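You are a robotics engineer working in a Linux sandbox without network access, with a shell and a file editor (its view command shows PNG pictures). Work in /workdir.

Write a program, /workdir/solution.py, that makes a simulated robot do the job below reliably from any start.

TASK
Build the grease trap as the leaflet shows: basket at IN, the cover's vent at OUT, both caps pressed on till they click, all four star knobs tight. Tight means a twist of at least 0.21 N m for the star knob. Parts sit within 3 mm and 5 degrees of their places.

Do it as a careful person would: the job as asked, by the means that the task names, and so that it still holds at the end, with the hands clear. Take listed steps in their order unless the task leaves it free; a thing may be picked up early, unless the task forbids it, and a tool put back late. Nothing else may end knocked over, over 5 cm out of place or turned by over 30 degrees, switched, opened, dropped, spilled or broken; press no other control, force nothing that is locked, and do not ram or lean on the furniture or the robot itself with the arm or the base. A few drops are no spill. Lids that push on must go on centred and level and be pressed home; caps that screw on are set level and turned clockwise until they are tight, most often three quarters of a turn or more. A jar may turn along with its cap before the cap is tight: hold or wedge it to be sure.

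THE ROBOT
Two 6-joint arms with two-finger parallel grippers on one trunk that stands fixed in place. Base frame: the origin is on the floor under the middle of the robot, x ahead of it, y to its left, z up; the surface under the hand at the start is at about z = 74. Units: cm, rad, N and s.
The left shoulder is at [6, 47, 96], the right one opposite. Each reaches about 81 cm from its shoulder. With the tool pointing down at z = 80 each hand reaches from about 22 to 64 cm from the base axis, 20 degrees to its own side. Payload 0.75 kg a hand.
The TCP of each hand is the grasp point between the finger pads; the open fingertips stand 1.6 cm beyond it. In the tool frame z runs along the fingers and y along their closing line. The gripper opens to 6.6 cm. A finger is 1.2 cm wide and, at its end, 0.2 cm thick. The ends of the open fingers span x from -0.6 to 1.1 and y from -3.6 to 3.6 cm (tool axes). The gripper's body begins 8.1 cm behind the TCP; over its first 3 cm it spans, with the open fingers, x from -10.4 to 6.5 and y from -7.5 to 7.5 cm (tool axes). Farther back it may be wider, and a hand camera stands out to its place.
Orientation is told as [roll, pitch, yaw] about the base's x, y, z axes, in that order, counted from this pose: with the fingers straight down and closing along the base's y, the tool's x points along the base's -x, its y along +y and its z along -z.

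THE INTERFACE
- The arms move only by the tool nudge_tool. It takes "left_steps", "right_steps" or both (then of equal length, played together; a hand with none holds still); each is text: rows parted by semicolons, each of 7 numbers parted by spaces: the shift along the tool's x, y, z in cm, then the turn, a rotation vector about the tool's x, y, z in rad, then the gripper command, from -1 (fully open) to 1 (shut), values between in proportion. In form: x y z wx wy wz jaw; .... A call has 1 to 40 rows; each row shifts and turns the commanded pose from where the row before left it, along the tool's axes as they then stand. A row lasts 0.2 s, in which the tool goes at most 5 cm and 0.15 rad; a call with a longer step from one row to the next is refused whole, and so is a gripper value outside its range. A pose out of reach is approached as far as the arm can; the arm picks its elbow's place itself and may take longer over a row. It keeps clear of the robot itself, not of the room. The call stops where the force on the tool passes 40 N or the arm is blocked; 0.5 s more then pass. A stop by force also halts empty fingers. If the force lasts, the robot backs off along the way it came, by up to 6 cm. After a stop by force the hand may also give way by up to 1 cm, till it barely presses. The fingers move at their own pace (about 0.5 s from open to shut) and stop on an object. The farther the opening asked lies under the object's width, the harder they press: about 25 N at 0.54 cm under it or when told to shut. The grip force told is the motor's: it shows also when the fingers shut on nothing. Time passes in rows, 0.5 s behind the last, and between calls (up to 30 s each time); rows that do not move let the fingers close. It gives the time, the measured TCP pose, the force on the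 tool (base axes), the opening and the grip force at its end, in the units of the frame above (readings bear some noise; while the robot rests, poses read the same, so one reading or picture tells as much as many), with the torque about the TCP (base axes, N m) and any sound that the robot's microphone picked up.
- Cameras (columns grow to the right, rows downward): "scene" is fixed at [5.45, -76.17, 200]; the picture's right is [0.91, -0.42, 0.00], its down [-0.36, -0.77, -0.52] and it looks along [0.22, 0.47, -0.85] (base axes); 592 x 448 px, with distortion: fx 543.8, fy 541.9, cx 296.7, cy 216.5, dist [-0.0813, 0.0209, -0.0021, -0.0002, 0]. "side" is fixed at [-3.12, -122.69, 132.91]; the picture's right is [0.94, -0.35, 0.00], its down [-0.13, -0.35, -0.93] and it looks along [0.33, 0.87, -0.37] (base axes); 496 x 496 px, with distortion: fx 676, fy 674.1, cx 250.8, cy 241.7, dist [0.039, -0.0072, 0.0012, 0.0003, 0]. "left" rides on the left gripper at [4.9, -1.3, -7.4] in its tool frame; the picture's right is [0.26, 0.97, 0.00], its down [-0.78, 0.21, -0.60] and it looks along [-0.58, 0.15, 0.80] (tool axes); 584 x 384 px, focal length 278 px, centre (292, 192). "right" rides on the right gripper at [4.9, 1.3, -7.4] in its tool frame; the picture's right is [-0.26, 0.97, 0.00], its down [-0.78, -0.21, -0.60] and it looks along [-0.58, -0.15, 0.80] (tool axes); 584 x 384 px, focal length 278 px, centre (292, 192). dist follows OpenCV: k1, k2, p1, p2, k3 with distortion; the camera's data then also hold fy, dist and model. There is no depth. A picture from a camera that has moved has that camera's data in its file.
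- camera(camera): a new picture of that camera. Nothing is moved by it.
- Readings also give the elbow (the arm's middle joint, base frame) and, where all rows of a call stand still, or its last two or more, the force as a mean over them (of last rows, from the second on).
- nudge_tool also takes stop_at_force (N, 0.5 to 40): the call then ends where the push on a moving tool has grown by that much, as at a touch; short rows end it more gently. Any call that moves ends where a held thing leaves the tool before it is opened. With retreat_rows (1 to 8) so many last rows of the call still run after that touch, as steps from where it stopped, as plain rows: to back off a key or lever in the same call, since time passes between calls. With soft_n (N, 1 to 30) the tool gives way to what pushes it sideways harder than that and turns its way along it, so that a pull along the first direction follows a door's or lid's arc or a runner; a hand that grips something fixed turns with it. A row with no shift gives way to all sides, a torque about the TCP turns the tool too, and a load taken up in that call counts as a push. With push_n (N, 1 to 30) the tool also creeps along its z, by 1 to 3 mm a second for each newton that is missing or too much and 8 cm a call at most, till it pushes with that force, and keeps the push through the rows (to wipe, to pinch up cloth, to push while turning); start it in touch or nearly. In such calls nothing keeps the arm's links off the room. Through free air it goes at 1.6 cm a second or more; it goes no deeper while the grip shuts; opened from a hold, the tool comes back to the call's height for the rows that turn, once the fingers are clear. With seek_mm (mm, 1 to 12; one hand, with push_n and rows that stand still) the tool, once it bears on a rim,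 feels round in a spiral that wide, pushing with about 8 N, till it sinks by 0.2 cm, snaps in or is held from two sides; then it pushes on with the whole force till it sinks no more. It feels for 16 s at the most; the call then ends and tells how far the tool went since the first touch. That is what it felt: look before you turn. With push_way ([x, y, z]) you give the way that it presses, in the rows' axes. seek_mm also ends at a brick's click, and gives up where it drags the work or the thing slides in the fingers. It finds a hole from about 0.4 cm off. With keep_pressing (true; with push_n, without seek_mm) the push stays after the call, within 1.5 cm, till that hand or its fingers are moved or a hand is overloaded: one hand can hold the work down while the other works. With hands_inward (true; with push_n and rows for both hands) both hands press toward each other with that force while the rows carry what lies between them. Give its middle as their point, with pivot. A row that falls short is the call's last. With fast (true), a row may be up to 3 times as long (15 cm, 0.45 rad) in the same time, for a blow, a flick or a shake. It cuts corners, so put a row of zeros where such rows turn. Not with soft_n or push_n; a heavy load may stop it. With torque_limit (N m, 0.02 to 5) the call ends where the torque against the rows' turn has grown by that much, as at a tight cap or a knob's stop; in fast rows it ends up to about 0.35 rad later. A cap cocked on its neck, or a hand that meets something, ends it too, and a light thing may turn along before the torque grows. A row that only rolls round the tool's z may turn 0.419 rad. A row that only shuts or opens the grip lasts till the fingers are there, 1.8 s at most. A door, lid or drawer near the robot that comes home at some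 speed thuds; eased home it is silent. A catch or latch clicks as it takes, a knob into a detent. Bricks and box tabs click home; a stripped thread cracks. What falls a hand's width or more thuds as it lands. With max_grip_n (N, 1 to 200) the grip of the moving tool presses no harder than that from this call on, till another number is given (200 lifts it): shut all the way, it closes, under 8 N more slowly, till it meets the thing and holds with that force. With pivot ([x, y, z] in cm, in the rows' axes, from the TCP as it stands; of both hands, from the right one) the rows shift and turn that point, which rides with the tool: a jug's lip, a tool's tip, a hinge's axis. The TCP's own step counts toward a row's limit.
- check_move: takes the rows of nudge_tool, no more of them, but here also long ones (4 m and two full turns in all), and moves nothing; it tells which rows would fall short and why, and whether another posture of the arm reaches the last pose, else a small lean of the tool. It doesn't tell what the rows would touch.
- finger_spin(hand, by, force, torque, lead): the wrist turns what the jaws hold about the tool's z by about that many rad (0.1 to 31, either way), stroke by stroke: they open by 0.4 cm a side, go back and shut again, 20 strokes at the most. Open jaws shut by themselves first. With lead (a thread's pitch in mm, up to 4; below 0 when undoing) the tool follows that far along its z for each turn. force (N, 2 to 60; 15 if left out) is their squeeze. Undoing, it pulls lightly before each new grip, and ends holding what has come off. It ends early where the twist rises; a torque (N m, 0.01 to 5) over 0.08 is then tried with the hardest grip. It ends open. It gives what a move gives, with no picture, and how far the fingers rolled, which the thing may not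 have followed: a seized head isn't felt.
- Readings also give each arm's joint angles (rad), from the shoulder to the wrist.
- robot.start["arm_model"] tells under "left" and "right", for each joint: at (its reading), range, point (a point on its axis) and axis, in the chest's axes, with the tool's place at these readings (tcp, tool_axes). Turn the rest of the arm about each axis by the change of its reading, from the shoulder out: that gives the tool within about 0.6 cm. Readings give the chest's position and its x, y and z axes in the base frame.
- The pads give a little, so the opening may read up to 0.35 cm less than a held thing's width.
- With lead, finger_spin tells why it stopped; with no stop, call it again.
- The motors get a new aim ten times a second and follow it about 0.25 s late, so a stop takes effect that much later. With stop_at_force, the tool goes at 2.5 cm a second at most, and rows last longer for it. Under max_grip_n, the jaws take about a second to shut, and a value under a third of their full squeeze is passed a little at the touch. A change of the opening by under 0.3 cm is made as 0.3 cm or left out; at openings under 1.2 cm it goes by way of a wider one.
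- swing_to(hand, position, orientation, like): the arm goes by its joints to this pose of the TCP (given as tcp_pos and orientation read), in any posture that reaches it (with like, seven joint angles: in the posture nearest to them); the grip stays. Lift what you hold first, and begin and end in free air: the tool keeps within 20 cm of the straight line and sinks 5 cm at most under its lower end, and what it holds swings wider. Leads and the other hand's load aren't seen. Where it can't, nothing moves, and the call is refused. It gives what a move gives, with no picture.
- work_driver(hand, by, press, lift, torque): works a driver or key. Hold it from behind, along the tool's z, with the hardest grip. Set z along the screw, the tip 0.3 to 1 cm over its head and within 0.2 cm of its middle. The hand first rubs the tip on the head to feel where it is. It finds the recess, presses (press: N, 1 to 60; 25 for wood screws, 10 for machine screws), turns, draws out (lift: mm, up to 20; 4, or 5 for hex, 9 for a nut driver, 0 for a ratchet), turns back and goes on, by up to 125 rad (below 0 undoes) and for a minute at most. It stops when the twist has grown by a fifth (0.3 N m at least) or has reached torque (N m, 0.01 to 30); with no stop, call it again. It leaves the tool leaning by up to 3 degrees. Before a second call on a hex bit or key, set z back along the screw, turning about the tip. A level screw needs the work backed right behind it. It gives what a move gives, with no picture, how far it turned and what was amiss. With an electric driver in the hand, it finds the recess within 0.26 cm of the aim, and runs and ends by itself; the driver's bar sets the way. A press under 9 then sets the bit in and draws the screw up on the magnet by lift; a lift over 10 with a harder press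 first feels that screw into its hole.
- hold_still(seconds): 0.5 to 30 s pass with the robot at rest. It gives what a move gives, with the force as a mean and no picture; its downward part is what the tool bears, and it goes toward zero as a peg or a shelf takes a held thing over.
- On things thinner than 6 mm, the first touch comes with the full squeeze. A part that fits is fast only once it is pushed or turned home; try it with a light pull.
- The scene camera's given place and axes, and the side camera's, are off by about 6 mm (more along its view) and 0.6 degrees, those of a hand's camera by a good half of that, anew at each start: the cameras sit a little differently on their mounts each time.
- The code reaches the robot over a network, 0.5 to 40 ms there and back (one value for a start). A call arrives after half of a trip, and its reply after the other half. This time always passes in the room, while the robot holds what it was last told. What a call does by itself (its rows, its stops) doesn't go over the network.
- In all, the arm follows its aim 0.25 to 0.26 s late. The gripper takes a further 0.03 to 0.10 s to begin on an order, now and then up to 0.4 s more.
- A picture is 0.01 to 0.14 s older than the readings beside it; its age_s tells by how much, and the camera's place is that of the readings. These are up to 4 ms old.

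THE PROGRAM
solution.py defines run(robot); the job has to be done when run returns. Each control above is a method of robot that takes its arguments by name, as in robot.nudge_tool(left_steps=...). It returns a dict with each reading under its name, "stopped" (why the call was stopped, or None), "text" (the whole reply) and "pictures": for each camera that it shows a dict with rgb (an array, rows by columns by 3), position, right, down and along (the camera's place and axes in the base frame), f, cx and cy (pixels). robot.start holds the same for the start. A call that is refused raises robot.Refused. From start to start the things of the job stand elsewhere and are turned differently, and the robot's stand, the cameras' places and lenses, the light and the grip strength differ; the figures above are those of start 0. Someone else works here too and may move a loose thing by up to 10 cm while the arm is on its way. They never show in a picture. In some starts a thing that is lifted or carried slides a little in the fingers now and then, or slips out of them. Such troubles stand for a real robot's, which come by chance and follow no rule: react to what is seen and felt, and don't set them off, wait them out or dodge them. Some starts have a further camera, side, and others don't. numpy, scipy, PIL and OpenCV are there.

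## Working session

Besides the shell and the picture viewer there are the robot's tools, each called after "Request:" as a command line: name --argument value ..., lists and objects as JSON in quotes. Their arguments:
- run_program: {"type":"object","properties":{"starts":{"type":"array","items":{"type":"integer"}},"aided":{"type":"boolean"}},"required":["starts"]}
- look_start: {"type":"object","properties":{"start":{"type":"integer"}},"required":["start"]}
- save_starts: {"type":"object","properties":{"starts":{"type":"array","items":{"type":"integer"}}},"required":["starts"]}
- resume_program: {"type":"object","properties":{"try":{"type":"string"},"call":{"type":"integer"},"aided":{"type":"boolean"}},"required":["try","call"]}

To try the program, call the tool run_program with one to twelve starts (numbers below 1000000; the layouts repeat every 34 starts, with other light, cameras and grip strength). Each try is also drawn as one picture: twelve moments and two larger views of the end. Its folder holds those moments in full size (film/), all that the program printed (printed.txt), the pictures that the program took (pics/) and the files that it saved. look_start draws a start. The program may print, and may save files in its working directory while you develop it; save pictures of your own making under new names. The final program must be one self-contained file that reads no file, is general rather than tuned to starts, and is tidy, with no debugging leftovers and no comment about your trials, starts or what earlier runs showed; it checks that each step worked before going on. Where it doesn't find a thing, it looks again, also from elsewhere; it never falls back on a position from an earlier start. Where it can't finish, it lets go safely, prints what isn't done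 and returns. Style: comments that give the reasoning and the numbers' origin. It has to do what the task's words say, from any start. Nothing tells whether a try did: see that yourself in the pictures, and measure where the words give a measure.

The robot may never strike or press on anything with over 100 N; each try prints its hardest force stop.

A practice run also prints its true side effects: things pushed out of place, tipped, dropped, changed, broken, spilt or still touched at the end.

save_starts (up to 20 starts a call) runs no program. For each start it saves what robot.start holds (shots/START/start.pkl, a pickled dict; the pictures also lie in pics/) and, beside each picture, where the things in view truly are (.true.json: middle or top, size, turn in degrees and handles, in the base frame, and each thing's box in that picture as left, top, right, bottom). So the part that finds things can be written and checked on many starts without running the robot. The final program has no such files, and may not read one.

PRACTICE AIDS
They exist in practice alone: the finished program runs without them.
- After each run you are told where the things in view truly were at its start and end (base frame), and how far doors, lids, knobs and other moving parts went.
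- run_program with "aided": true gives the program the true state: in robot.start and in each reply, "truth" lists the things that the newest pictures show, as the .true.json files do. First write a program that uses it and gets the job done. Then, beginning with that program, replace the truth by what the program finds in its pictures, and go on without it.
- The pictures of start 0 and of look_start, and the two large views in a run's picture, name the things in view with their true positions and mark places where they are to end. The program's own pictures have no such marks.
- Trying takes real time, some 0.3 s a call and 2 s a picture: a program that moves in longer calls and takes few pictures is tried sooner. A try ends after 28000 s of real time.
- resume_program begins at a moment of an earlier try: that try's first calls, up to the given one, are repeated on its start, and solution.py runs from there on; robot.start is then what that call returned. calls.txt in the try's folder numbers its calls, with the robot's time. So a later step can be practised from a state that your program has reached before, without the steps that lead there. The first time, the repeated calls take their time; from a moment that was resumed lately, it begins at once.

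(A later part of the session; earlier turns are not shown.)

```bash
cd /workdir && cp -r dev tmp/dev_bak12 && cat dev/head.txt dev/m7_find.py dev/m8_world.py
```

```text
"""Build the grease trap as its leaflet shows.

The arms first calibrate themselves on the tank and find the kit by laying measured shapes on their cameras'
pictures. For each step of the leaflet the tank is drawn to where the arms reach it, one hand brings the part
while the other one's camera watches, and the result is checked by sight, sound or twist before going on.
"""
from m6_calib import *
# ======================================================================================
# Finding: a part's colour tells where it is, its outline how it lies, its edges the exact pose.
# ======================================================================================
LYING = TABLE + 0.4                             # loose things lie on the table, or 0.8 cm higher on a board


def rest_poses(shape, turns):
    """The ways in which a shape with this many like sides can lie on the plane z = 0."""
    grid = shape.middle + shape.half * np.random.default_rng(0).uniform(-1, 1, (20000, 3))
    weight = grid[shape.depth(grid) > 0].mean(0)
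    planes = ConvexHull(shape.corners).equations
    heights = -(planes[:, :3] @ weight + planes[:, 3])
    downs, poses = [], []
    for k in np.argsort(heights):
        down = planes[k, :3]
        # It stays on a face if its centre of weight is over that face, or all but.
        if ((planes[:, :3] @ (weight + heights[k] * down) + planes[:, 3]).max() < 0.02
                and all(down @ rot(Z * n * 2 * np.pi / turns) @ d < 0.97 for d in downs for n in range(turns))):
            downs.append(down)
            axis = unit(np.cross(down, -Z)) if abs(down[2]) < 0.9999 else X
            poses.append(frame(rot(axis * np.arccos(np.clip(-down[2], -1, 1))), -planes[k, 3] * Z))
    return poses


class Kind:
    """What a sort of thing looks like. It is the same after 1 / turns of a turn about its z."""

    def __init__(self, name, colour, turns, tumbles=True, painted=None):
        self.name, self.colour, self.turns, self.shape = name, colour, turns, SHAPES[name]
        self.rests = rest_poses(self.shape, turns) if tumbles else [np.eye(4)]
        self.bodies = [solid.corners for solid in self.shape.solids]
        self.painted = painted or self.bodies
        self.filled = False                     # whether other parts hide much of its colour
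        # For keeping clear of other things: points 1.2 cm apart on its edges, and 2.5 cm apart in between.
        spans = [zip(corners.min(0), corners.max(0)) for corners in self.bodies]
        grids = np.vstack([list(product(*(np.linspace(a, b, int((b - a) / 2.5) + 2) for a, b in span)))
                           for span in spans])
        points = np.vstack([self.shape.points, grids[self.shape.depth(grids) > -0.01]])
        self.balls = np.pad(points[np.unique(np.floor(points / 1.2), axis=0, return_index=True)[1]], ((0, 0), (0, 1)))


def rack_slot(k):
    return shift(RACK_SLOTS[k], 7.5, 0.8)


RACK_STAND = shift(-8.0, -9.0, 2.0)
PLATES = ("weir plate", "weir plate", "scum plate", "scum plate")       # as they come in the rack
SHAPES["full rack"] = joined([(SHAPES["rack"], np.eye(4)),
                              *((SHAPES[name], rack_slot(k)) for k, name in enumerate(PLATES))], 0.7)
KINDS = {kind.name: kind for kind in (
    Kind("tank", "blue", 1, False, [solid.corners for solid in (box(-13, 13, -8, 8, 0, RIM),
                                                                 box(-13, 13, -9.9, 9.9, RIM - 0.4, RIM))]),
    Kind("closed tank", "blue", 1, False), Kind("cover", "blue", 1, False),
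    Kind("full rack", "yellow", 1, False, [solid.corners for solid in SHAPES["full rack"].solids[-6:]]),
    Kind("rack", "plywood", 1, False), Kind("board", "plywood", 2, False),
    Kind("basket", "orange", 2), Kind("weir plate", "pale", 2), Kind("scum plate", "yellow", 2),
    Kind("inlet pipe", "grey", 2), Kind("outlet tee", "dark", 1), Kind("star knob", "dark", 6),
    Kind("rodding cap", "red", 12), Kind("vent cap", "green", 12))}


def in_work_area(points):
    """The hands reach no farther; the leaflet and the box of cloths with their like colours lie beyond."""
    return (points[..., 0] > 20) & (points[..., 0] < 77) & (np.abs(points[..., 1]) < 72)


def colours(view):
    """Masks by colour ratios, which neither shade nor exposure changes. The limits lie midway between the
    kit's colours; the greys are told from the table's wood as this picture shows it."""
    r, g, b = (np.log(cv2.GaussianBlur(view.rgb, (0, 0), 0.8) + 10) - view.cast).transpose(2, 0, 1)
    red, blue, warm, value = r - g, b - g, r - b, view.rgb.mean(2)
    masks = {"blue": binary_fill_holes(warm < -0.15),           # tank and cover bear white labels
             "green": (red < -0.2) & (blue < -0.2), "red": (red > 0.5) & (blue > -0.35 * red),
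             "orange": (red > 0.33) & (blue < -0.3 * red) & (blue > -1.9 * red),
             "yellow": (red > 0) & (blue < -0.5) & (blue < -2.3 * red)}
    spots = view.on_plane(np.indices(value.shape)[::-1].transpose(1, 2, 0), TABLE)
    wood = view.free & in_work_area(spots) & (warm > 0.15) & (warm < 0.65) & (red > 0) & (value > 60)
    tone, light = (np.percentile(warm[wood], 40), np.percentile(value[wood], 60)) if wood.any() else (0.25, 180)
    wood &= (warm > 0.62 * tone) & (value > 0.6 * light)
    wood = cv2.morphologyEx(wood.astype(np.uint8), cv2.MORPH_OPEN, np.ones((5, 5), np.uint8))
    table = np.zeros_like(wood)                 # the floor beyond it is grey as well
    if wood.any():
        cv2.fillConvexPoly(table, cv2.convexHull(cv2.findNonZero(wood)), 1)
        masks["plywood"] = (wood > 0) & (cv2.blur(blue, (5, 5)) < np.percentile(blue[wood > 0], 75) - 0.07)
    masks["table"] = table > 0
    plain = (warm > -0.2) & (red > -0.2) & (red < 0.3)
    masks["grey"] = plain & ((warm < 0.45 * tone) | (warm < 0.9 * tone) & (value < 0.58 * light))
    masks["dark"], masks["pale"] = masks["grey"] & (value < 0.8 * light), masks["grey"] & (value > 0.6 * light)
    return masks


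class Outlines:
    """Where a picture has a kind's colour, and where it would if the thing lay there, on a floor this high."""

    def __init__(self, view, kind, others, floor=LYING):
        self.view, self.kind, self.floor = view, kind, floor
        if view.colours is None:
            view.colours = colours(view)
        bodies = [apply(T, solid.corners) for shape, T in others for solid in shape.solids]
        above = [body for body in bodies if body[:, 2].max() > floor + 0.7]
        under = view.silhouette([body for body in bodies if abs(body[:, 2].max() - floor) < 0.7]) > 0
        self.known = view.free & (cv2.dilate(view.silhouette(above), np.ones((5, 5), np.uint8)) == 0)
        if floor > LYING:
            self.known &= under
        elif kind.colour in ("dark", "grey", "pale"):
            self.known &= under | view.colours["table"]
        elif kind.colour == "plywood":          # the other board looks the same
            self.known &= ~under
        self.mask = self.known & view.colours.get(kind.colour, False)
        if kind.filled:
            gaudy = self.known & np.any([view.colours[name] for name in ("blue", "orange", "yellow", "red")], 0)
            gaudy = cv2.morphologyEx(gaudy.astype(np.uint8), cv2.MORPH_OPEN, np.ones((3, 3), np.uint8))
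            gaudy = cv2.morphologyEx(gaudy, cv2.MORPH_CLOSE, np.ones((21, 21), np.uint8))
            for contour in cv2.findContours(gaudy, cv2.RETR_EXTERNAL, cv2.CHAIN_APPROX_SIMPLE)[0]:
                cv2.fillConvexPoly(gaudy, cv2.convexHull(contour), 1)
            self.mask = self.known & (gaudy > 0)

    def match(self, T):
        """The share of the outline at T that can be seen, and how well this and the colour cover each other."""
        outline = self.view.silhouette([apply(T, corners) for corners in self.kind.painted])
        rim = 2 * int(0.2 * np.sqrt(outline.sum())) + 1
        around = cv2.dilate(outline, np.ones((rim, rim), np.uint8)) > 0
        seen = self.known & (outline > 0)
        return seen.sum() / max(outline.sum(), 1), (seen & self.mask).sum() / max((seen | around & self.mask).sum(), 1)

    def guesses(self, near=None):
        """For each patch of colour, the poses at rest whose outlines match it best."""
        view, kind = self.view, self.kind
        corners = np.vstack(kind.painted)
        middle, radius = (corners.min(0) + corners.max(0)) / 2, norm(np.ptp(corners, axis=0)) / 2
        floor = TABLE if kind.name.endswith(("tank", "rack", "board")) else self.floor
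        rests = [(n, turn(Z * yaw) @ rest) for n, rest in enumerate(kind.rests)
                 for yaw in np.arange(0, 2 * np.pi / (kind.turns if abs(rest[2, 2]) > 0.99 else 1) - 0.01, np.pi / 12)]
        patches = cv2.dilate(self.mask.astype(np.uint8), np.ones((31, 31) if kind.colour == "plywood" else (3, 3)))
        _, labels, stats, centres = cv2.connectedComponentsWithStats(patches)
        for k in 1 + np.argsort(-stats[1:, cv2.CC_STAT_AREA]):
            spot = view.on_plane(centres[k], floor + apply(kind.rests[0], middle)[2])
            size = radius * view.f[0] / ((spot - view.pose[:3, 3]) @ view.pose[:3, 2])
            blob = self.mask & (labels == k)
            if (not in_work_area(spot) or not 0.25 * size ** 2 < blob.sum() < 9 * size ** 2 or size < 5
                    or near is not None and norm(spot[:2] - near[:2]) > radius + 2):
                continue
            # Patch and outlines are drawn at a scale that makes the thing 40 pixels across.
            scale = 20 / size
            warp = np.c_[scale * np.eye(2), 48 - scale * centres[k]]
            patch, known = (cv2.warpAffine(cv2.GaussianBlur(a.astype(np.float32), (0, 0), 0.4 / scale), warp, (97, 97))
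                            for a in (blob, self.known))
            scored = []
            for n, rest in rests:
                height = floor + apply(rest, middle)[2]
                at = view.on_plane(centres[k], height) - rest[:3, :3] @ middle
                outline = np.zeros((61, 61), np.uint8)
                for body in kind.painted:
                    pixels = (view.project(body @ rest[:3, :3].T + at) - centres[k]) * scale + 30
                    cv2.fillConvexPoly(outline, cv2.convexHull(np.rint(16 * pixels).astype(np.int32)), 1, shift=4)
                both, seen = (cv2.matchTemplate(a, outline.astype(np.float32), cv2.TM_CCORR) for a in (patch, known))
                overlaps = both / (seen + patch.sum() - both + 0.1 * (outline.sum() - seen))
                # A patch that is larger than the outline may be several things that touch.
                for _ in range(4 if blob.sum() > 1.15 * outline.sum() / scale ** 2 else 1):
                    _, overlap, _, best = cv2.minMaxLoc(overlaps)
                    cv2.circle(overlaps, best, 4, 0, -1)
                    at = view.on_plane(centres[k] + (np.array(best) - 18) / scale, height) - rest[:3, :3] @ middle
                    scored.append((overlap, n, frame(rest[:3, :3], at)))
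            scored.sort(key=lambda entry: -entry[0])
            room = [10] if len(kind.rests) == 1 else [2] * len(kind.rests)
            for overlap, n, T in scored:
                if room[n] and overlap > max(0.3, 0.78 * scored[0][0]):
                    room[n] -= 1
                    yield T


def find(kind, views, others, near=None, hint=None, floor=LYING):
    """The best fit of a thing of this kind, none of the others, that the first view shows; or None.
    `near` limits the search to that place, and `hint` is a pose to try besides those at rest."""
    view, best = views[0], None
    outlines = Outlines(view, kind, others, floor)
    cov = spread(0.3 + 0.05 * kind.shape.radius, 0.4, 7 if len(kind.rests) > 1 else 1, 7)
    if view.arm is None:
        cov = cov + spread(0.8, 0.5, 0.7, 0)
    elif not view.arm.calibrated:
        cov = cov + spread(2, 2, 4, 0)
    guesses = [*([] if hint is None else [hint]), *outlines.guesses(near)]
    if near is not None and kind.shape.radius < 3:          # a small part may lean on a board's edge
        guesses += [shift(0.2 * Z) @ turn(28 * DEG * rot(k * np.pi / 4 * Z) @ X, about=apply(T, kind.shape.middle)) @ T
                    for T in guesses[:4] for k in range(8)]
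    elif hint is not None and "plate" in kind.name:         # and a plate on its neighbours
        guesses += [hint @ shift(y * Y) @ turn(lean * DEG * Y) for y in range(-6, 7, 2) for lean in range(-30, 31, 15)]
    for T in guesses:
        found = fit(kind.shape, T, cov, views, others, keep=2)
        if found and found.count > 25:
            seen, overlap = outlines.match(found.pose)
            # A small round part looks much the same from all sides; it is more likely to stand than to lie.
            found.merit = found.share * overlap ** 0.5 * min(seen / 0.6, 1) * (1 if tilt_of(found.pose) < 0.5 else 0.87)
            if found.share > 0.35 and seen > 0.35 and overlap > 0.35 and (best is None or found.merit > best.merit):
                best = found
    return best
from m7_find import *
# ======================================================================================
# The world: where everything is, how to look at it, and how to get there without touching anything.
# ======================================================================================
PARKED = np.array([-0.9, -0.35, 2.0, 0, 1.3, 0])        # beside the table, out of the other arm's way
ABOUT_FACE = turn(np.pi * Z)
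OVER_ALL = TABLE + 18                                   # till all has been seen, stay well above the tank's height
FARTHEST = 80.0                                         # the leaflet and the box of cloths stand beyond this x
OWN_STAND = (19.5, 84.8)                                # its front (x) and top (z), and the robot's 1.5 cm of berth


class Thing:
    def __init__(self, name, pose):
        self.name, self.kind, self.shape, self.pose = name, copy(KINDS[name]), SHAPES[name], pose
        self.seat = None                        # its pose in the tank's frame, while it lies in or on that
        self.misses = []                        # grasps that have failed on it
        self.built_in = self.clicked = False

    @property
    def middle(self):
        return apply(self.pose, self.shape.middle)


class World:
    def __init__(self, robot):
        self.robot = robot
        self.arms = self.left, self.right = Arm(robot, "left"), Arm(robot, "right")
        self.things, self.pieces, self.tank, self.scene = [], [], None, None
        self.table = self.stations = self.station_costs = None
        self.floor = OVER_ALL                   # the height that the arms keep above
        self.setbacks = 0                       # in the step in hand

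    def other(self, arm):
        return self.right if arm is self.left else self.left

    def named(self, *names):
        return [thing for thing in self.things if thing.name in names]

    def others(self, *without):
        """Shapes and poses of the things, but for these."""
        for arm in self.arms:
            if arm.held:
< truncated lines 245-277 >
...:
        """Whether the cover is on, but no knob is tight yet."""
        return [piece.name for piece in self.pieces[-1:]] == ["cover"]

    # ---- keeping clear ----

    def gaps(self, balls, things):
        """How far each ball stays from the table, the robot's stand and these things, told up to 3 cm."""
        points, radii = balls[..., :3].reshape(-1, 3), balls[..., 3].ravel()
        gaps = np.minimum(np.minimum(points[:, 2] - self.floor, (points[:, ::2] - OWN_STAND).max(1)) - radii, 3.0)
        for shape, T in things:
            local = apply(inv(T), points)
            near = np.flatnonzero((np.abs(local - shape.middle) - shape.half).max(1) - radii < gaps)
            gaps[near] = np.minimum(gaps[near], -shape.depth(local[near]) - radii[near])
        return gaps.reshape(balls.shape[:-1])

    def room(self, arm, path):
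        """The least gap at each posture. The other arm is given 2 cm more than the things."""
        balls, partner = arm.balls(path), self.other(arm)
        gaps = self.gaps(balls, self.others(arm.held)).min(1)
        return np.minimum(gaps, between(balls, partner.balls([partner.q])[0]) - 2)

    def ways(self, arm, goal):
        """Ways by the joints to this posture that rise ever higher at either end: first straight up, then a little
        to the roomiest side."""
        def rise(q, aside=np.zeros(3)):
            postures = [q]
            for height in (4, 8, 13, 19):
                T = shift(aside + height * Z) @ chain(arm.side, q)[0]
                inward = unit((arm.shoulder - T[:3, 3]) * [1, 1, 0])
                poses = np.array([shift(cm * inward) @ T for cm in range(25)])
                postures.append(arm.joints(poses[np.argmax(arm.margin(poses) > 0)]))
            return postures

        def filled(corners):
            levers = np.array([55, 55, 45, 20, 20, 8])              # cm that the hand moves per rad
            return np.vstack([corners[0], *(np.linspace(a, b, int(np.abs((b - a) * levers).max() / 1.5) + 2)[1:]
                                            for a, b in zip(corners, corners[1:]))])

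        def roomiest(q):
            rises = [rise(q), *(rise(q, 2.5 * rot(k * np.pi / 4 * Z) @ X) for k in range(8))]
            return max(rises, key=lambda corners: np.log(np.clip(self.room(arm, filled(corners)), 0.01, 2.2)).mean())

        for lifted in (rise, roomiest):
            ups, downs = lifted(arm.q), lifted(goal)
            for up, down in sorted(product(range(5), repeat=2), key=sum):
                yield filled(ups[:up + 1] + downs[down::-1])

    def route(self, arm, goal):
        """The first of these ways that is free, else the least tight one that touches nothing; or None."""
        best = (-1.0, None)
        for path in self.ways(arm, goal):
            balls = arm.balls(path)
            way = np.r_[0, np.cumsum(np.linalg.norm(np.diff(balls[..., :3], axis=0), axis=2).max(1))]
            gaps = self.room(arm, path)
            # The arm cuts corners by about 1 cm, so ask for 2.2; the ends may be tighter, and open up from there.
            needs = np.minimum(2.2, np.minimum(min(gaps[0], 0.7 * gaps[0]) + 0.08 * way,
                                               min(gaps[-1], 0.7 * gaps[-1]) + 0.08 * (way[-1] - way)))
            out = balls[..., 0].max(1)
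            spare = min((gaps - needs).min(), max(FARTHEST, out[0] + 1, out[-1] + 1) - out.max())
            if spare > -0.05:
                return path[1:]
            if spare > best[0] and gaps[1:-1].min() > min(0.2, gaps[0], gaps[-1]):
                best = spare, path[1:]
        return best[1]

    def go(self, arm, goal):
        """Take the arm to a posture or a pose of its tool."""
        goal = arm.joints(goal) if goal.ndim == 2 else goal
        path = self.route(arm, goal)
        if path is None and np.abs(self.other(arm).q - PARKED).max() > 0.2 and not self.other(arm).held:
            self.go(self.other(arm), PARKED)
            path = self.route(arm, goal)
        if path is None:
            raise Setback(f"no free way for the {arm.name} arm")
        if not arm.follow(path, pace=3.0 if arm.held else 4.0):
            raise Setback(f"the {arm.name} arm was stopped: {arm.reply['stopped']}")
        if norm((arm.tool - chain(arm.side, goal)[0])[:3, 3]) > 2.5:
            raise Setback(f"the {arm.name} arm has not got where it was sent")

    # ---- looking ----

    def picture(self, arm):
        view, partner = arm.picture(), self.other(arm)
        balls = partner.balls([partner.q])[0]
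        view.blank_balls(balls[balls[:, 3] > 0] + [0, 0, 0, 0.15])
        return view

    def viewpoints(self, arm, spot, distance, cost, target, keep_off):
        """Free postures for looking at a spot: the nearest first, and of these the one with the least
        cost(ways of looking, postures)."""
        for extra in (0, 6, 12):
            poses = arm.viewpoints(spot, distance + extra)
            eyes, postures = (poses @ arm.mount)[:, :3, 3], arm.joints(poses)
            costs = cost(unit(spot - eyes), postures) + 0.25 * (np.abs(postures - arm.q) * [1, 1, 1, 1, 1, 0.4]).max(1)
            costs += np.maximum(np.abs(postures[:, 3]) - 1.2, 0)        # a forearm that is rolled far sticks out
            for shape, T in self.others(target, self.other(arm).held):
                costs += 2 * (shape.entry(apply(inv(T), spot), apply(inv(T), eyes)) < 1)
            for posture in postures[np.argsort(costs)[:150]]:
                balls = arm.balls([posture])
                if (self.room(arm, [posture])[0] > 2.0 and balls[..., 0].max() < FARTHEST - 4
                        and (keep_off is None or between(balls, keep_off)[0] > 4.5)):
                    yield posture

    def look(self, arm, spot, distance, cost, target=None, keep_off=None):
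        """Take a picture from the best viewpoint that the arm gets to."""
        arm.jaw, failed = OPEN, []
        for posture in self.viewpoints(arm, spot, distance, cost, target, keep_off):
            if all(np.abs(posture - q).max() > 0.5 for q in failed):
                try:
                    self.go(arm, posture)
                    return self.picture(arm)
                except Setback:
                    failed.append(posture)
            if len(failed) > 2:
                break
        raise Setback(f"the {arm.name} hand has no place to look from")

    def look_down(self, arm, spot, distance, target=None, unlike=None):
        """Look from above, or from 30 degrees aside of an earlier view, which tells the distance."""
        def cost(ways, _):
            lean = np.arccos(-ways[:, 2])
            if unlike is None:
                return lean
            apart = np.arccos(np.clip(ways @ unit(spot - unlike.pose[:3, 3]), -1, 1))
            return 0.6 * lean + 2 * np.maximum(0.55 - apart, 0)

        return self.look(arm, spot, distance, cost, target)

    def sweep(self, arms, around, distance=40):
        """Pictures of the table by these arms, beginning with the parts of it that lie nearest to a point."""
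        spots = [(arm, np.array([x, -arm.side * y, TABLE + 1])) for arm in arms
                 for x in (38, 60) for y in (3, 26, 50)]
        for arm, spot in sorted(spots, key=lambda entry: norm(entry[1] - around)):
            try:
                self.make_way(arm, spot)
                yield self.look_down(arm, spot, distance)
            except Setback as setback:
                print(f"a look is left out: {setback}")

    def make_way(self, arm, spot):
        """Park the other arm if it is about this spot."""
        partner = self.other(arm)
        if not partner.held and norm((partner.tool[:3, 3] - spot)[:2]) < 42:
            self.go(partner, PARKED)

    # ---- the first look round ----

    def spot_tank(self):
        """A first, rough pose of the tank."""
        self.scene = View(self.robot.camera(camera="scene")["pictures"]["scene"])
        for view in concat([self.scene], self.sweep(self.arms, np.array([48, 0, TABLE + 7]))):
            found = find(KINDS["tank"], [view], [])
            if found and found.share > 0.4:
                return found.pose
        raise Setback("the tank is nowhere to be seen")

    def calibrate(self, rough):
        """Let both arms look at the tank out of six postures that differ as much as they can. Returns its pose,
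        and whether the pictures agree on that."""
        shape, calibration, mark, votes = SHAPES["tank"], Calibration(self.arms), None, 0

        def has_seen_enough(arm):
            # Only what both arms have seen in the same place ties them to each other.
            marks = [seen.mark for seen in calibration.sightings if seen.arm is arm]
            return len(marks) >= 6 and sum(other is mark for other in marks) >= 3

        for arm in self.arms * 2:
            used = []

            def cost(ways, postures):
                apart = [np.linalg.norm((postures - q) * [2, 2, 2, 1, 1.5, 0.7], axis=1) for q in used]
                return np.arccos(-ways[:, 2]) - (np.min(apart, 0) if used else 0) + (np.abs(postures[:, 5]) > 2.2)

            while not has_seen_enough(arm):
                if len(used) > 14:
                    raise Setback(f"the {arm.name} camera does not make out the tank")
                if not used:
                    self.go(self.other(arm), PARKED)
                if mark is None:
                    mark, votes = calibration.add_mark(shape, level(rough, STAND), spread(2.5, 0.15, 0.1, 4)), 0
                view = self.look(arm, apply(mark.pose, 7 * Z), 37, cost)
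                used.append(arm.q)
                found = calibration.look_for(mark, view)
                if found and found.share > 0.33:
                    # A fit may be a rib off. And only ribs and cradle tell IN from OUT, so all pictures vote on that.
                    same, other = (best_of(fit(shape, found.pose @ shift(k * RIBS * X) @ way, spread(0.6, 0.6, 1.5, 1),
                                               [view]) for k in (0, -1, 1)) for way in (np.eye(4), ABOUT_FACE))
                    votes += same.score - other.score
                    other.pose = other.pose @ ABOUT_FACE
                    calibration.add(mark, view, best_of([same, other]))
                elif found := find(KINDS["tank"], [view], []):      # it may have been moved
                    mark, rough = None, found.pose
            arm.calibrated = True
        return mark.pose if votes > 0 else mark.pose @ ABOUT_FACE, calibration.is_sound()

    def survey(self, arm, names, distance=40):
        """Look over this arm's side of the table till one thing has been found for each name."""
        views, names = [], list(names)
        for view in self.sweep([arm], np.array([45, -40 * arm.side, TABLE]), distance):
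            views.append(view)
            if len(views) < 4:
                continue
            for name in list(names):
                pose = self.pick_out(arm, KINDS[name], views)
                if pose is not None:
                    self.add(name, pose)
                    names.remove(name)
            if not names:
                break
        return names

    def pick_out(self, arm, kind, views):
        """The pose of a further thing of this kind on which the views agree, or None."""
        others, large = self.others(), kind.shape.radius > 15

        def agreed(pose):
            # From afar the views are a few mm at odds, which costs edges; the colour tells true from false.
            found = fit(kind.shape, pose, spread(1.3, 0.4, 1, 2) if large else spread(0.5, 0.5, 6, 5), views, others)
            if found and found.share > 0.26:
                seen, overlaps = np.array([Outlines(view, kind, others).match(found.pose) for view in views]).T
                overlap = seen @ overlaps / (seen.sum() + 0.01)
                found.backers, found.merit = (np.minimum(seen, overlaps) > 0.35).sum(), found.share * overlap ** 2
                return found if found.merit > 0.07 else None

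        singles = [find(kind, [view], others) for view in views + [self.scene] * int(large)]
        candidates = filter(None, (agreed(single.pose) for single in singles if single))
        for found in sorted(candidates, key=lambda candidate: -candidate.merit):
            if found.backers < 2:                                   # a small thing fits many a dark edge
                views.append(self.look_down(arm, apply(found.pose, kind.shape.middle), 36))
                found = agreed(found.pose)
            if found and found.backers > 1:
                return found.pose

    def look_round(self):
        """Find the whole kit. Each half comes on a board of its own; what is not there is sought on both sides
        again, from nearer and from farther."""
        self.things, self.floor = [], OVER_ALL
        for arm in self.arms:
            arm.follow(np.linspace(arm.q, PARKED, 12)[1:], pace=4.5)
        pose = self.spot_tank()
        for _ in range(3):
            pose, sound = self.calibrate(pose)
            if sound:
                break
        else:
            raise Setback("the pictures of the tank do not agree")
        self.tank = Thing("tank", pose)
        self.things = [self.tank]
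        missing = self.survey(self.right, ["full rack", "basket", "outlet tee"])
        missing = self.survey(self.left, ["cover", "board", "rodding cap", "vent cap", *["star knob"] * 4, *missing])
        for distance, arm in product((34, 46, 38), self.arms):
            missing = missing and self.survey(arm, missing, distance)
        if set(missing) - {"board"}:
            raise Setback(f"not found: {', '.join(missing)}")
        self.floor = TABLE
        self.outline_table()

    def outline_table(self):
        """The table is sure to be under all that lies on it; the boards keep 4 cm from its edge."""
        points = [apply(thing.pose, thing.shape.solids[0].corners * 1.2) for thing in self.named("rack", "board")]
        self.table = ConvexHull(np.vstack([*points, *(thing.middle for thing in self.things)])[:, :2]).equations

    def add(self, name, pose):
        if name != "full rack":
            self.things.append(Thing(name, level(pose) if name == "board" else pose))
            return
        rack = level(pose)
        new = [Thing("inlet pipe", rack @ RACK_STAND), *(Thing(n, rack @ rack_slot(k)) for k, n in enumerate(PLATES))]
        self.things += [Thing("rack", rack), *new]


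def between(balls, fixed):
    """For each set of balls, its least gap to the fixed ones. The fingers' many small balls are thinned out."""
    balls, fixed = (b[..., (b.reshape(-1, *b.shape[-2:])[0, :, 3] > 1) | (np.arange(b.shape[-2]) % 5 == 0), :]
                    for b in (balls, fixed))
    apart = np.linalg.norm(balls[..., None, :3] - fixed[:, :3], axis=-1) - balls[..., None, 3] - fixed[:, 3]
    return apart.min((-1, -2))


def level(T, z=TABLE):
    """The nearest pose that stands on the table."""
    return flat(T[0, 3], T[1, 3], z, yaw_of(T))
```

```bash
cd /workdir && cat dev/m9_plan.py dev/ma_station.py
```

```text
from m8_world import *
# ======================================================================================
# Planning: which grasp serves both where a part lies and where it has to go, and where the tank should stand.
# ======================================================================================
BACK = 4.5                                      # the hand comes in and leaves along its fingers, from this far
LEANEST = 58 * DEG                              # a hand that leans farther comes too near the table
STRIP = 2.0                                     # a plate's width on either side of its opening


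class Step:
    """A part and its seat in the tank's frame. Counted from there upward, it first meets its guides at `mouth`
    and is clear of the tank at `clear`. A knob is turned clockwise by `twist` to start its thread."""

    def __init__(self, name, x, y, z, mouth, clear, twist=0.0):
        self.name, self.seat, self.mouth, self.clear = name, shift(x, y, z), mouth, clear
        self.turns = [np.eye(4), turn(-twist * Z)] if twist else [np.eye(4)]
        count = 12 if twist else KINDS[name].turns
        self.seats = np.array([self.seat @ turn(Z * k * 2 * np.pi / count) for k in range(count)])


COVER = Step("cover", 0, 0, RIM, 1.4, 3.5)
KNOBS = [Step("star knob", x, y, RIM + LID, 0.9, 2.8, twist=0.6) for x, y in STUDS]
# In the leaflet's order.
STEPS = [Step("basket", CRADLE, 0, 0.2, 12.6, 14.3),
         *(Step(name, x, 0, 0.2, 12.6, 15.0) for name, x in zip(("weir plate", "scum plate") * 2, SLOTS)),
         Step("inlet pipe", -NOTCH, 0, 6.2, 6.6, 8.4), Step("outlet tee", NOTCH, 0, 6.2, 6.6, 13.0),
         Step("rodding cap", VENT, 0, 10.1, 0.7, 4.0), COVER, *KNOBS, Step("vent cap", VENT, 0, RIM + 0.85, 1.0, 2.8)]


def pinches(points, closings, along, width, most, beyond=(0.0,), cost=0.0):
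    """Grasps that close on a point along one of these axes. The fingers point `along`, leaned by up to `most`
    degrees round the closing axis, and the point lies so many cm beyond the TCP. The first of each is best."""
    grasps = []
    for point, closing, lean, depth, s in product(points, closings, np.arange(-most, most + 1, 7.5), beyond, BOTH):
        z = rot(closing * lean * DEG) @ along
        grasps.append((frame(np.c_[np.cross(s * closing, z), s * closing, z], point - depth * z), width,
                       cost + 0.06 * norm(np.subtract(point, points[0])) + 0.6 * abs(depth - beyond[0])))
    return grasps


def bar_pinches(points, across, width, height, beyond):
    """Grasps on a level bar. For more reach the hand may roll round the bar and pinch it corner to corner."""
    rolls = [(roll, rot(np.cross(across, Z) * roll)) for roll in np.array([0, -10, 10, -20, 20, -30, 30]) * DEG]
    return [grasp for roll, R in rolls
            for grasp in pinches(points, [R @ across], R @ -Z, width * np.cos(roll) + height * abs(np.sin(roll)),
                                 45, [beyond], 2.5 * abs(roll))]


def round_z(count, start=0.0):
    return [rot(Z * (start + k * np.pi / count)) @ X for k in range(count)]


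class Grasps:
    """Tool poses in a part's frame, with the width that the fingers meet and what speaks against each."""

    def __init__(self, name, grasps, spare=1.5):
        poses, widths, costs = (np.array(column) for column in zip(*grasps))
        openings = np.minimum(widths + spare, OPEN)
        balls = np.array([placed(hand_balls(opening), pose) for opening, pose in zip(openings, poses)])
        gaps = -SHAPES[name].depth(balls[..., :3].reshape(-1, 3)).reshape(len(poses), -1) - balls[..., 3]
        free = gaps.min(1) > 0.2                # the open hand has to fit round the part itself
        self.poses, self.widths, self.costs, self.openings, self.balls = (
            a[free] for a in (poses, widths, costs, openings, balls))


def plate_pinches(opening):
    """By the top edge. A plate that has fallen flat is pinched across a strip, at the height of its opening;
    these poses have the fingertips 0.4 cm over its face, and from there they feel their way down."""
    return pinches([(0, y, 11.3) for y in (0, -2, 2, -4, 4)], [X], -Z, 0.4, 45, [0.2]) + [
        grasp for x, y in product(BOTH, BOTH)
        for grasp in pinches([(0.6 * x, 6.55 * y, opening)], [Y], -x * X, STRIP, 30, [1.6], 3.0)]


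GRASPS = {
    # By an end wall or, where the hand has to lean lengthwise to reach it, across a side wall and its flange.
    "tank": Grasps("tank", [grasp for x, y in product(BOTH, BOTH)
                            for grasp in pinches([(x * NOTCH, y * 4.9, 11.6)], [X], -Z, 0.3, 30, [0.2])
                            + pinches([(x * 7.5, y * 8.79, 12.6)], [Y], -Z, 2.18, 45, [0.3], 0.6)], 1.8),
    "closed tank": Grasps("closed tank", bar_pinches([(0, 0, RIM + 3.5)], Y, 1.36, 1.05, 0.0)),
    "basket": Grasps("basket", bar_pinches([(0, y, 11.25) for y in (0, -2, 2)], X, 1.2, 1.1, 0.3)
                     + pinches([(0, s * 5.35, 8.0) for s in BOTH], [Y], -Z, 0.3, 135, [0.6], 0.5)),
    "weir plate": Grasps("weir plate", plate_pinches(8.65), 1.4),
    "scum plate": Grasps("scum plate", plate_pinches(1.9), 1.4),
    "inlet pipe": Grasps("inlet pipe", pinches([(0, y, 5.5) for y in (0, -1, 1)], [X], -Z, 1.1, 45, [0.7, 1.0])
                         + pinches([(x, 0, 2.6) for x in (-1.8, 1.8)], [Y], -Z, 3.2, 180, [0.3, 0.9], 0.6)),
    "outlet tee": Grasps("outlet tee",
                         pinches([(RISER, 0, z) for z in (2.6, 3.6, 1.0)], [Y], -Z, 3.2, 180, [0.2, 0.8])
                         + pinches([(0, y, 5.5) for y in (0, -1.6, 1.6)], [X], -Z, 1.1, 90, [0.7])
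                         + pinches([(RISER, 0, z) for z in (-1.0, -3.0)], round_z(8), -Z, 3.2, 180, [0.5], 0.3)),
    # A small part that has tumbled is taken from the side or from below.
    "rodding cap": Grasps("rodding cap", pinches([(0, 0, 1.55)], round_z(6), -Z, 3.66, 105, [0.9, 1.15])
                          + pinches([(0, 0, 1.1)], round_z(6), Z, 3.66, 45, [1.15])),
    "vent cap": Grasps("vent cap", pinches([(0, 0, 0.95)], round_z(6), -Z, 2.84, 105, [0.9, 1.1, 1.3])
                       + pinches([(0, 0, 0.55)], round_z(6), Z, 2.84, 45, [1.2])),
    # A hand that leans by more than 23 degrees finds the stud poorly.
    "star knob": Grasps("star knob", [
        (pose, width, cost + np.clip(12 * (0.92 + pose[2, 2]), 0, 2.2)) for pose, width, cost in
        pinches([(0, 0, 1.1)], round_z(3, np.pi / 6), -Z, 2.75, 45, [0.8, 1.0, 1.2])
        + pinches([(0, 0, 0.75)], round_z(3), Z, 3.0, 135, [1.25], 0.3)]),
    "cover": Grasps("cover", bar_pinches([(0.1, 0, 3.5)], Y, 1.36, 1.05, 0.0)),
}


class Planner(World):
    def grasp_costs(self, arm, thing, poses, rise, chosen=None):
        """For a thing at each of these poses, the cost of each grasp as far as the arm's reach decides:
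        it has to come in along the fingers and to rise this far. Infinite where it cannot."""
        grasps = GRASPS[thing.name]
        tools = poses[:, None] @ grasps.poses[slice(None) if chosen is None else chosen]
        lean = np.arccos(np.clip(-tools[..., 2, 2], -1, 1))
        costs = np.full(lean.shape, np.inf)
        steep = lean < LEANEST
        tools = tools[steep]
        margin = np.min([arm.margin(T) for T in (tools, tools @ shift(-BACK * Z), shift(rise * Z) @ tools)], 0)
        costs[steep] = np.where(margin > 0.02, 0.9 * lean[steep] ** 2 + 2.5 * np.maximum(0.3 - margin, 0)
                                + 0.04 * np.abs(arm.joints(tools)[:, 5]), np.inf)
        return costs

    def crowding(self, thing, pose, chosen, others):
        """What it costs that the open hand comes near to other things in these grasps; infinite if it meets one."""
        grasps = GRASPS[thing.name]
        balls = placed(grasps.balls[chosen].reshape(-1, 4), pose).reshape(len(chosen), -1, 4)
        back = np.pad(-(pose @ grasps.poses[chosen])[:, None, :3, 2], ((0, 0), (0, 0), (0, 1)))
        gaps = self.gaps(np.concatenate([balls + cm * back for cm in (0, 1.5, BACK)], 1), others)
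        least = gaps.min(1)
        costs = 12 * (np.maximum(1 - gaps, 0) ** 2).mean(1) + 2 * np.maximum(0.5 - least, 0)
        return np.where(least > 0.08, costs, np.inf)

    def usable(self, arm, thing, poses, rise, chosen=None):
        """The whole cost of each grasp for the thing at each of these poses."""
        costs, others = self.grasp_costs(arm, thing, poses, rise, chosen), self.others(thing)
        index = np.arange(costs.shape[1]) if chosen is None else np.asarray(chosen)
        for pose, row in zip(poses, costs):
            reached = np.flatnonzero(np.isfinite(row))
            if len(reached):
                row[reached] += self.crowding(thing, pose, index[reached], others)
        return costs

    def rise_for(self, thing):
        """How far a thing has to be lifted to come free."""
        heights = np.arange(1.5, 15, 1.0)
        gaps = self.gaps(placed(thing.kind.balls, np.array([shift(h * Z) @ thing.pose for h in heights])),
                         self.others(thing)).min(1)
        return heights[np.argmax(gaps > min(0.9, gaps.max() - 0.01))]

    def own_costs(self, thing):
        """What speaks against each grasp in itself, and for being like one that has failed."""
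        grasps = GRASPS[thing.name]
        return grasps.costs + sum(1.5 * np.exp(-np.linalg.norm(grasps.poses - grasps.poses[k], axis=(1, 2)) ** 2 / 2)
                                  for k in thing.misses)

    def choose(self, step, without=()):
        """The loose part for a step that is easiest to take."""
        def cost(thing):
            return min((self.usable(arm, thing, thing.pose[None], 3.0)[0] + self.own_costs(thing)).min()
                       for arm in self.arms)

        loose = [thing for thing in self.named(step.name) if thing not in without]
        return min(loose, key=cost) if len(loose) > 1 else loose[0]

    def plan(self, thing, step):
        """The next move of a part: (arm, grasp, pose to put it at, whether that is its seat in the tank).
        Where no grasp serves at both ends, the part is first set down so that it can be taken anew.
        A plate does not stand by itself: it goes from hand to hand instead, and the pose is None."""
        own, goals, best = self.own_costs(thing), self.tank.pose @ step.seats, (np.inf,)
        takes = {arm: self.usable(arm, thing, thing.pose[None], self.rise_for(thing))[0] + own for arm in self.arms}
        puts = {arm: 1.5 * np.max([self.usable(arm, thing, goals @ way, step.clear) for way in step.turns], 0)
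                for arm in self.arms}
        for arm in self.arms:
            costs = takes[arm] + puts[arm]
            goal, grasp = np.unravel_index(np.argmin(costs), costs.shape)
            best = min(best, (costs[goal, grasp], arm, grasp, goals[goal], True), key=lambda plan: plan[0])
            if "plate" in thing.name:
                costs = np.where(GRASPS[thing.name].widths == STRIP, takes[arm] + puts[self.other(arm)].min(), np.inf)
                best = min(best, (costs.min() + 2, arm, np.argmin(costs), None, False), key=lambda plan: plan[0])
        if best[0] > 2.6 and "plate" not in thing.name:
            best = min(best, self.plan_stop(thing, takes, {arm: puts[arm].min(0) + own for arm in self.arms}),
                       key=lambda plan: plan[0])
        if best[0] > 14:
            raise Setback(f"no grasp reaches the {thing.name} and its place")
        return best[1:]

    def resting_places(self, thing, turns=1):
        """Poses in which a thing would lie steadily: on the table, on one board or on the cover.
        Of those that are the same after 1 / turns of a turn, only one is given."""
        kind, others, rests = thing.kind, self.others(thing), [np.eye(4)]
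        if thing.name == "outlet tee":
            rests = [rest for rest in kind.rests if abs(tilt_of(rest) - 58 * DEG) < 0.04 or abs(rest[2, 1]) > 0.9]
        elif kind.shape.radius < 3 and tilt_of(thing.pose) > 1:     # on its side, as a step toward standing
            rests += [shift(kind.shape.half[1] * Z) @ turn(s * np.pi / 2 * X) for s in BOTH]
        turned = np.array([turn(Z * yaw) @ rest for rest in rests
                           for yaw in np.arange(0, 2 * np.pi / turns - 0.01, np.pi / 6)])
        pitch = 3.0 if kind.shape.radius > 3 or len(rests) > 1 else 2.0
        poses = []
        for support in [None, *self.named("rack", "board", "closed tank")]:
            if support:
                top = support.shape.solids[0].corners.max(0)
                cells = np.mgrid[-top[0]:top[0]:pitch, -top[1]:top[1]:pitch, top[2]:top[2] + 1]
                spots = apply(support.pose, cells.reshape(3, -1).T)
            else:
                spots = np.mgrid[25:62:pitch, -60:60:pitch, TABLE:TABLE + 1].reshape(3, -1).T
            for spot in spots:
                at = shift(spot) @ turned
                points = placed(kind.balls, at)[..., :3] - spot
                feet = spot + np.where(points[..., 2:] < 0.4, points, 0) * (0.2 if thing.name == "cover" else 1)
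                if support:
                    inside = (top[:2] - np.abs(apply(inv(support.pose), feet)[..., :2])).min(-1)
                else:
                    inside = np.min([self.on_table(feet), *(-board.shape.depth(
                        apply(inv(board.pose), feet + 0.4 * Z).reshape(-1, 3)).reshape(len(at), -1)
                        for board in self.named("rack", "board"))], 0)
                poses += list(at[inside.min(1) > 1.0])
        poses = np.array(poses)
        balls = placed(kind.balls, poses)       # its underside is raised, so that the support does not count
        balls[..., 2] = np.maximum(balls[..., 2], balls[..., 2].min(1, keepdims=True) + 1.5)
        return poses[self.gaps(balls, others).min(1) > 1.3]

    def place_near(self, arm, wanted):
        """Where to set the held thing down: as wanted, unless it has shifted in the fingers too far for that."""
        def spare(poses):
            tools = poses @ inv(arm.hold)
            gaps = self.gaps(placed(hand_balls(arm.opening + 1.4), tools), self.others(arm.held)).min(-1)
            return np.min([arm.margin(tools), arm.margin(shift(3 * Z) @ tools), gaps + 0.25], 0)

        if spare(wanted[None])[0] > (-0.8 if "plate" in arm.held.name else -0.08):      # a plate needs its slot
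            return wanted
        places = self.resting_places(arm.held)
        ways = np.linalg.norm((places - wanted)[:, :3] * [5, 5, 5, 1], axis=(1, 2))
        places = places[np.argsort(ways)[:1500]]
        return places[np.argmax(np.minimum(spare(places), 0.2))] if len(places) else wanted

    def plan_passing(self, arm, step):
        """Where to hold out a plate to the other hand, and that hand's grasp. The hands stand at right angles, so
        the plate slopes between them, midway between the shoulders and a hand's length over the tank."""
        thing, partner, grasps = arm.held, self.other(arm), GRASPS[arm.held.name]
        own = self.usable(partner, thing, self.tank.pose @ step.seats, step.clear).min(0) + self.own_costs(thing)
        poses = np.array([shift(x, y, STAND + RIM + 14) @ turn(yaw * DEG * Z) @ turn(tilt * DEG * Y)
                          @ shift(-thing.shape.middle) for x, y, yaw, tilt in
                          product((32, 38, 44), (-6, 0, 6), range(0, 360, 15), (-55, -45, -35, 35, 45, 55))])
        tools = poses @ inv(arm.hold)
        spare = np.minimum(arm.margin(tools), arm.margin(tools @ shift(-BACK * Z)))
        costs = self.grasp_costs(partner, thing, poses, 0) + own + (tools[:, 2, 2] + np.where(
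            spare > 0.1, 2.5 * np.maximum(0.4 - spare, 0), np.inf))[:, None]
        for k, grasp in zip(*np.unravel_index(np.argsort(costs, axis=None)[:400], costs.shape)):
            giving = arm.balls([arm.joints(tools[k])])
            taking = partner.balls([partner.joints(poses[k] @ grasps.poses[grasp])])[0]
            if costs[k, grasp] < np.inf and between(giving[:, giving[0, :, 3] > 0], taking)[0] > 2.5:
                return tools[k], grasp
        raise Setback(f"the hands cannot pass the {thing.name} on")

    def on_table(self, points):
        """How far points lie inside the part of the table that is known for sure: where things have lain."""
        return -(points[..., :2] @ self.table[:, :2].T + self.table[:, 2]).max(-1)

    def plan_stop(self, thing, takes, puts):
        """The best place to set a thing down between a grasp that takes it and one that builds it in."""
        everywhere, best = self.resting_places(thing, thing.kind.turns if tilt_of(thing.pose) < 0.2 else 1), (np.inf,)
        for up, first, second in product(np.unique(everywhere[:, 2, :3].round(3) + 0.0, axis=0), takes, puts):
            places = everywhere[everywhere[:, 2, :3] @ up > 0.998]
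            steep = -GRASPS[thing.name].poses[:, :3, 2] @ up > np.cos(LEANEST)
            pairs = [(arm, costs, [k for k in np.argsort(costs) if steep[k] and costs[k] < np.inf][:60])
                     for arm, costs in ((first, takes[first]), (second, puts[second]))]
            if not all(chosen for _, _, chosen in pairs):
                continue
            hopes = sum((self.grasp_costs(arm, thing, places, 3.0, chosen) + costs[chosen]).min(1)
                        for arm, costs, chosen in pairs)
            hopes += 0.01 * np.linalg.norm(places[:, :3, 3] - thing.middle, axis=1)
            for k in np.argsort(hopes)[:40]:
                if hopes[k] + 1.0 < best[0]:
                    down, on = (self.usable(arm, thing, places[[k]], 3.0, chosen)[0] + costs[chosen]
                                for arm, costs, chosen in pairs)
                    stop = down.min() + on.min() + 1.0, first, pairs[0][2][np.argmin(down)], places[k], False
                    best = min(best, stop, key=lambda plan: plan[0])
        return best
from m9_plan import *
# ======================================================================================
# Stations. Neither arm reaches all over the tank from above, so the tank is drawn to where they do.
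# ======================================================================================
UPRIGHT_REACH = 56.5                            # from the shoulder, for a hand that turns a knob without leaning


def level_poses(places):
    """Poses on the table for rows of x, y and yaw."""
    poses = np.tile(np.eye(4), (len(places), 1, 1))
    poses[:, :3, :3] = Rotation.from_rotvec(np.outer(places[:, 2], Z)).as_matrix()
    poses[:, :3, 3] = np.c_[places[:, :2], np.full(len(places), STAND)]
    return poses


def place_of(T):
    return np.array([T[0, 3], T[1, 3], yaw_of(T)])


def haul(a, b):
    """How far the tank's ends travel between places."""
    return np.linalg.norm((b - a)[..., :2], axis=-1) + 13 * np.abs(wrap((b - a)[..., 2]))


class Stations(Planner):
    def leeway(self, places):
        """How far the tank at these places is from meeting a loose thing, or from leaving the table."""
        points = np.vstack([apply(thing.pose, thing.kind.balls[:, :3]) for thing in self.things
                            if thing is not self.tank and thing.seat is None])
        points = points[np.abs(points[:, 1]) < 36]
        half = np.c_[np.where(points[:, 2] > TABLE + 6, 15.6, 13), np.where(points[:, 2] > TABLE + 11, 9.9, 8)]
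        poses = level_poses(places)
        gaps = [(np.abs((points - part[:, None, :3, 3]) @ part[:, :3, :2]) - half).max(2).min(1)
                for part in np.array_split(poses, len(poses) // 200 + 1)]
        feet = placed(np.array([(x * 13, y * 8, 0, 0) for x, y in product(BOTH, BOTH)], float), poses)
        return np.minimum(np.concatenate(gaps) - 1.2, self.on_table(feet).min(1) + 1.0)

    def rate_stations(self):
        """List the places where the tank can stand, and what each step would cost with the tank there."""
        places = np.mgrid[33:60:1.5, -14:17:1.5, -np.pi:np.pi - 0.01:np.pi / 18].reshape(3, -1).T
        self.stations = places[self.leeway(places) > 0]
        things = []
        for step in STEPS:
            things.append(self.choose(step, things))
        self.station_costs = {step: self.rate(thing, step) for thing, step in zip(things, STEPS)}

    def rate(self, thing, step):
        poses = level_poses(self.stations)
        grasps, turns, seats = GRASPS[thing.name], thing.kind.turns, poses @ step.seat
        reach = np.min([np.linalg.norm(seats[:, :2, 3] - arm.shoulder[:2], axis=1) for arm in self.arms], 0)
        leaning = np.interp(reach - UPRIGHT_REACH, (-2, 0, 0.1), (0, 0.3, 3.0))
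        if thing.built_in:                      # it has yet to be turned or pressed
            return 4 * leaning
        alike = np.array([thing.pose @ turn(Z * k * 2 * np.pi / turns) for k in range(turns)])
        own = grasps.costs + self.crowding(thing, self.tank.pose @ step.seat, np.arange(len(grasps.costs)),
                                           [(self.tank.shape, self.tank.pose)])
        fitting, best = np.flatnonzero(own < own.min() + (0.01 if turns > 2 else 2)), np.inf
        firsts = {arm: self.usable(arm, thing, alike, self.rise_for(thing)).min(0) for arm in self.arms}
        for arm in self.arms:
            # A part can be set down and taken anew, but there is little room for that where both arms reach.
            detour = 2.5 if np.isfinite(firsts[arm]).any() and thing.name != "cover" else 5
            if "plate" in thing.name:
                detour = (firsts[self.other(arm)] + grasps.costs)[grasps.widths == STRIP].min()
            takes = own[fitting] + np.minimum(firsts[arm][fitting], detour)
            good = np.argsort(takes)[:80]
            puts = np.vstack([self.grasp_costs(arm, thing, part, step.clear, fitting[good])
                              for part in np.array_split(seats, 8)])
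            best = np.minimum(best, (1.5 * puts + takes[good]).min(1))
        beside = (np.abs(((thing.middle - poses[:, :3, 3])[:, None] @ poses[:, :3, :2])[:, 0]) - (13, 9.9)).max(1)
        best += 0.1 * np.maximum(9 - beside, 0) * (thing.middle[2] < TABLE + 8)        # the hand needs room by the part
        return np.minimum(best + leaning * (thing.name == "star knob"), 12)

    def best_station(self, costs):
        """Where the tank should go for steps with these costs, with at most one more move to come; None to stay."""
        def effort(a, b):
            return 1.3 + 0.03 * haul(a, b)

        places, here, totals = self.stations, place_of(self.tank.pose), costs.sum(1)
        for k in range(1, costs.shape[1]):
            tails = costs[:, k:].sum(1)
            later = np.argsort(tails)[:30]
            after = (effort(places[:, None], places[later]) + tails[later]).min(1)
            totals = np.minimum(totals, costs[:, :k].sum(1) + after)
        away = haul(here, places)
        moves = np.where(away > 3, totals + effort(here, places), np.inf)       # a drag is only good to 1.5 cm
        if away.min() > 3 or moves.min() < totals[np.argmin(away)]:
            return places[np.argmin(moves)]

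    def in_handy_order(self, knobs):
        """These knobs' steps, beginning with the studs that are best reached as the tank stands."""
        knob, here = self.choose(knobs[0]), np.argmin(haul(place_of(self.tank.pose), self.stations))
        self.station_costs.update({step: self.rate(knob, step) for step in knobs})
        return sorted(knobs, key=lambda step: self.station_costs[step][here])

    def station_for(self, thing, steps, test):
        """The best station for a part and the first of these steps at which the test raises no setback;
        None if the tank is there."""
        costs = np.array([self.rate(thing, steps[0]), *(self.station_costs[step] for step in steps[1:])]).T
        here, away = self.tank.pose, haul(place_of(self.tank.pose), self.stations)
        # A loose cover can ride up on its studs if the tank is drawn by it. So one knob is to follow it on the spot.
        if COVER in steps:
            costs[:, steps.index(COVER)] += 1.5 * np.min([self.station_costs[step] for step in KNOBS], 0)
        costs[:, 0] += 6 * (away > away.min()) * self.cover_is_loose()
        # Things may have got in the way since. And what keeps going wrong here may go well elsewhere.
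        costs[:, 0] += 8 * (self.leeway(self.stations) < -0.7) + 12 * (away < 6) * (self.setbacks > 3)
        for _ in range(8):
            goal = self.best_station(costs)
            self.set_tank(here if goal is None else level_poses(goal[None])[0])
            try:
                test()
                return goal
            except Setback as setback:
                # The stations round this one will hardly do, and those that promise no more are in doubt.
                apart = haul(place_of(self.tank.pose), self.stations)
                costs[:, 0] += 8 * (apart < 6) + 3 * (costs[:, 0] > costs[np.argmin(apart), 0] - 1)
                reason = setback
            finally:
                self.set_tank(here)
        raise reason

    def way_to(self, goal):
        """Places of the tank, a cm apart, that lead to the goal: straight, or with a turn at a roomy spot."""
        here, ways = place_of(self.tank.pose), []
        for angle in wrap(goal[2] - here[2]) + np.array([-2 * np.pi, 0, 2 * np.pi]):
            end = np.r_[goal[:2], here[2] + angle]
            spots = np.mgrid[38:57:2.0, -10:13:2.0].reshape(2, -1).T
            if abs(angle) < 4.5:
                ways += [[here, end]] + [[here, np.r_[spot, here[2]], np.r_[spot, end[2]], end] for spot in spots]

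        def filled(corners, every):
            return np.vstack([here, *(np.linspace(a, b, int(norm((b - a) * [1, 1, 13]) / every) + 2)[1:]
                                      for a, b in zip(corners, corners[1:]))])

        def cost(places):
            return (np.linalg.norm(np.diff(places, axis=0) * [1, 1, 13], axis=1).sum()
                    + 30 * np.maximum(0.5 - self.leeway(places), 0).sum())

        def strain(places):
            own = GRASPS[self.tank.name].costs
            best = np.min([self.grasp_costs(arm, self.tank, level_poses(places), 0) + own for arm in self.arms], (0, 2))
            return 6 * np.clip(best - 0.7, 0, 4).sum()

        costs, best = [cost(filled(corners, 2.5)) for corners in ways], (np.inf,)
        for k in np.argsort(costs):
            if costs[k] < best[0]:
                best = min(best, (costs[k] + strain(filled(ways[k], 2.5)), k))
        return filled(ways[best[1]], 1.0)

    def best_pinch(self, places):
        """The arm and grasp that draw the tank farthest along these places, and through how many of them."""
        thing, poses, best = self.tank, level_poses(places), (-np.inf,)
        loose = [(other.shape, other.pose) for other in self.things if other is not thing and other.seat is None]
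        # A pinch bears little torque. The table's friction acts on the tank as on a ring of 8 cm radius.
        drag = unit(np.gradient(places, axis=0) * [1, 1, 8])
        levers = (poses[:, None] @ GRASPS[thing.name].poses)[..., :2, 3] - places[:, None, :2]
        torques = np.abs(8 * drag[:, 2:] - levers[..., 0] * drag[:, 1:2] + levers[..., 1] * drag[:, :1])
        for arm in self.arms:
            first = self.usable(arm, thing, poses[:1], 0)[0] + self.own_costs(thing)
            chosen = np.flatnonzero(np.isfinite(first))
            if len(chosen):
                costs = self.grasp_costs(arm, thing, poses, 0, chosen) + 0.06 * torques[:, chosen]
                costs += [self.crowding(thing, pose, chosen, loose) for pose in poses]
                # Each cm gained is worth a little, and arriving saves a new grasp.
                worth = (0.06 * np.arange(len(poses)) + (np.arange(len(poses)) == len(poses) - 1))[:, None]
                worth = worth - np.maximum.accumulate(costs) - 0.3 * first[chosen]
                worth[:min(3, len(poses) - 1)] = -np.inf
                last, k = np.unravel_index(np.argmax(worth), worth.shape)
                best = max(best, (worth[last, k], arm, chosen[k], last + 1), key=lambda pinch: pinch[0])
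        if best[0] == -np.inf:
            raise Setback(f"neither hand can draw the {thing.name} on")
        return best[1:]
```

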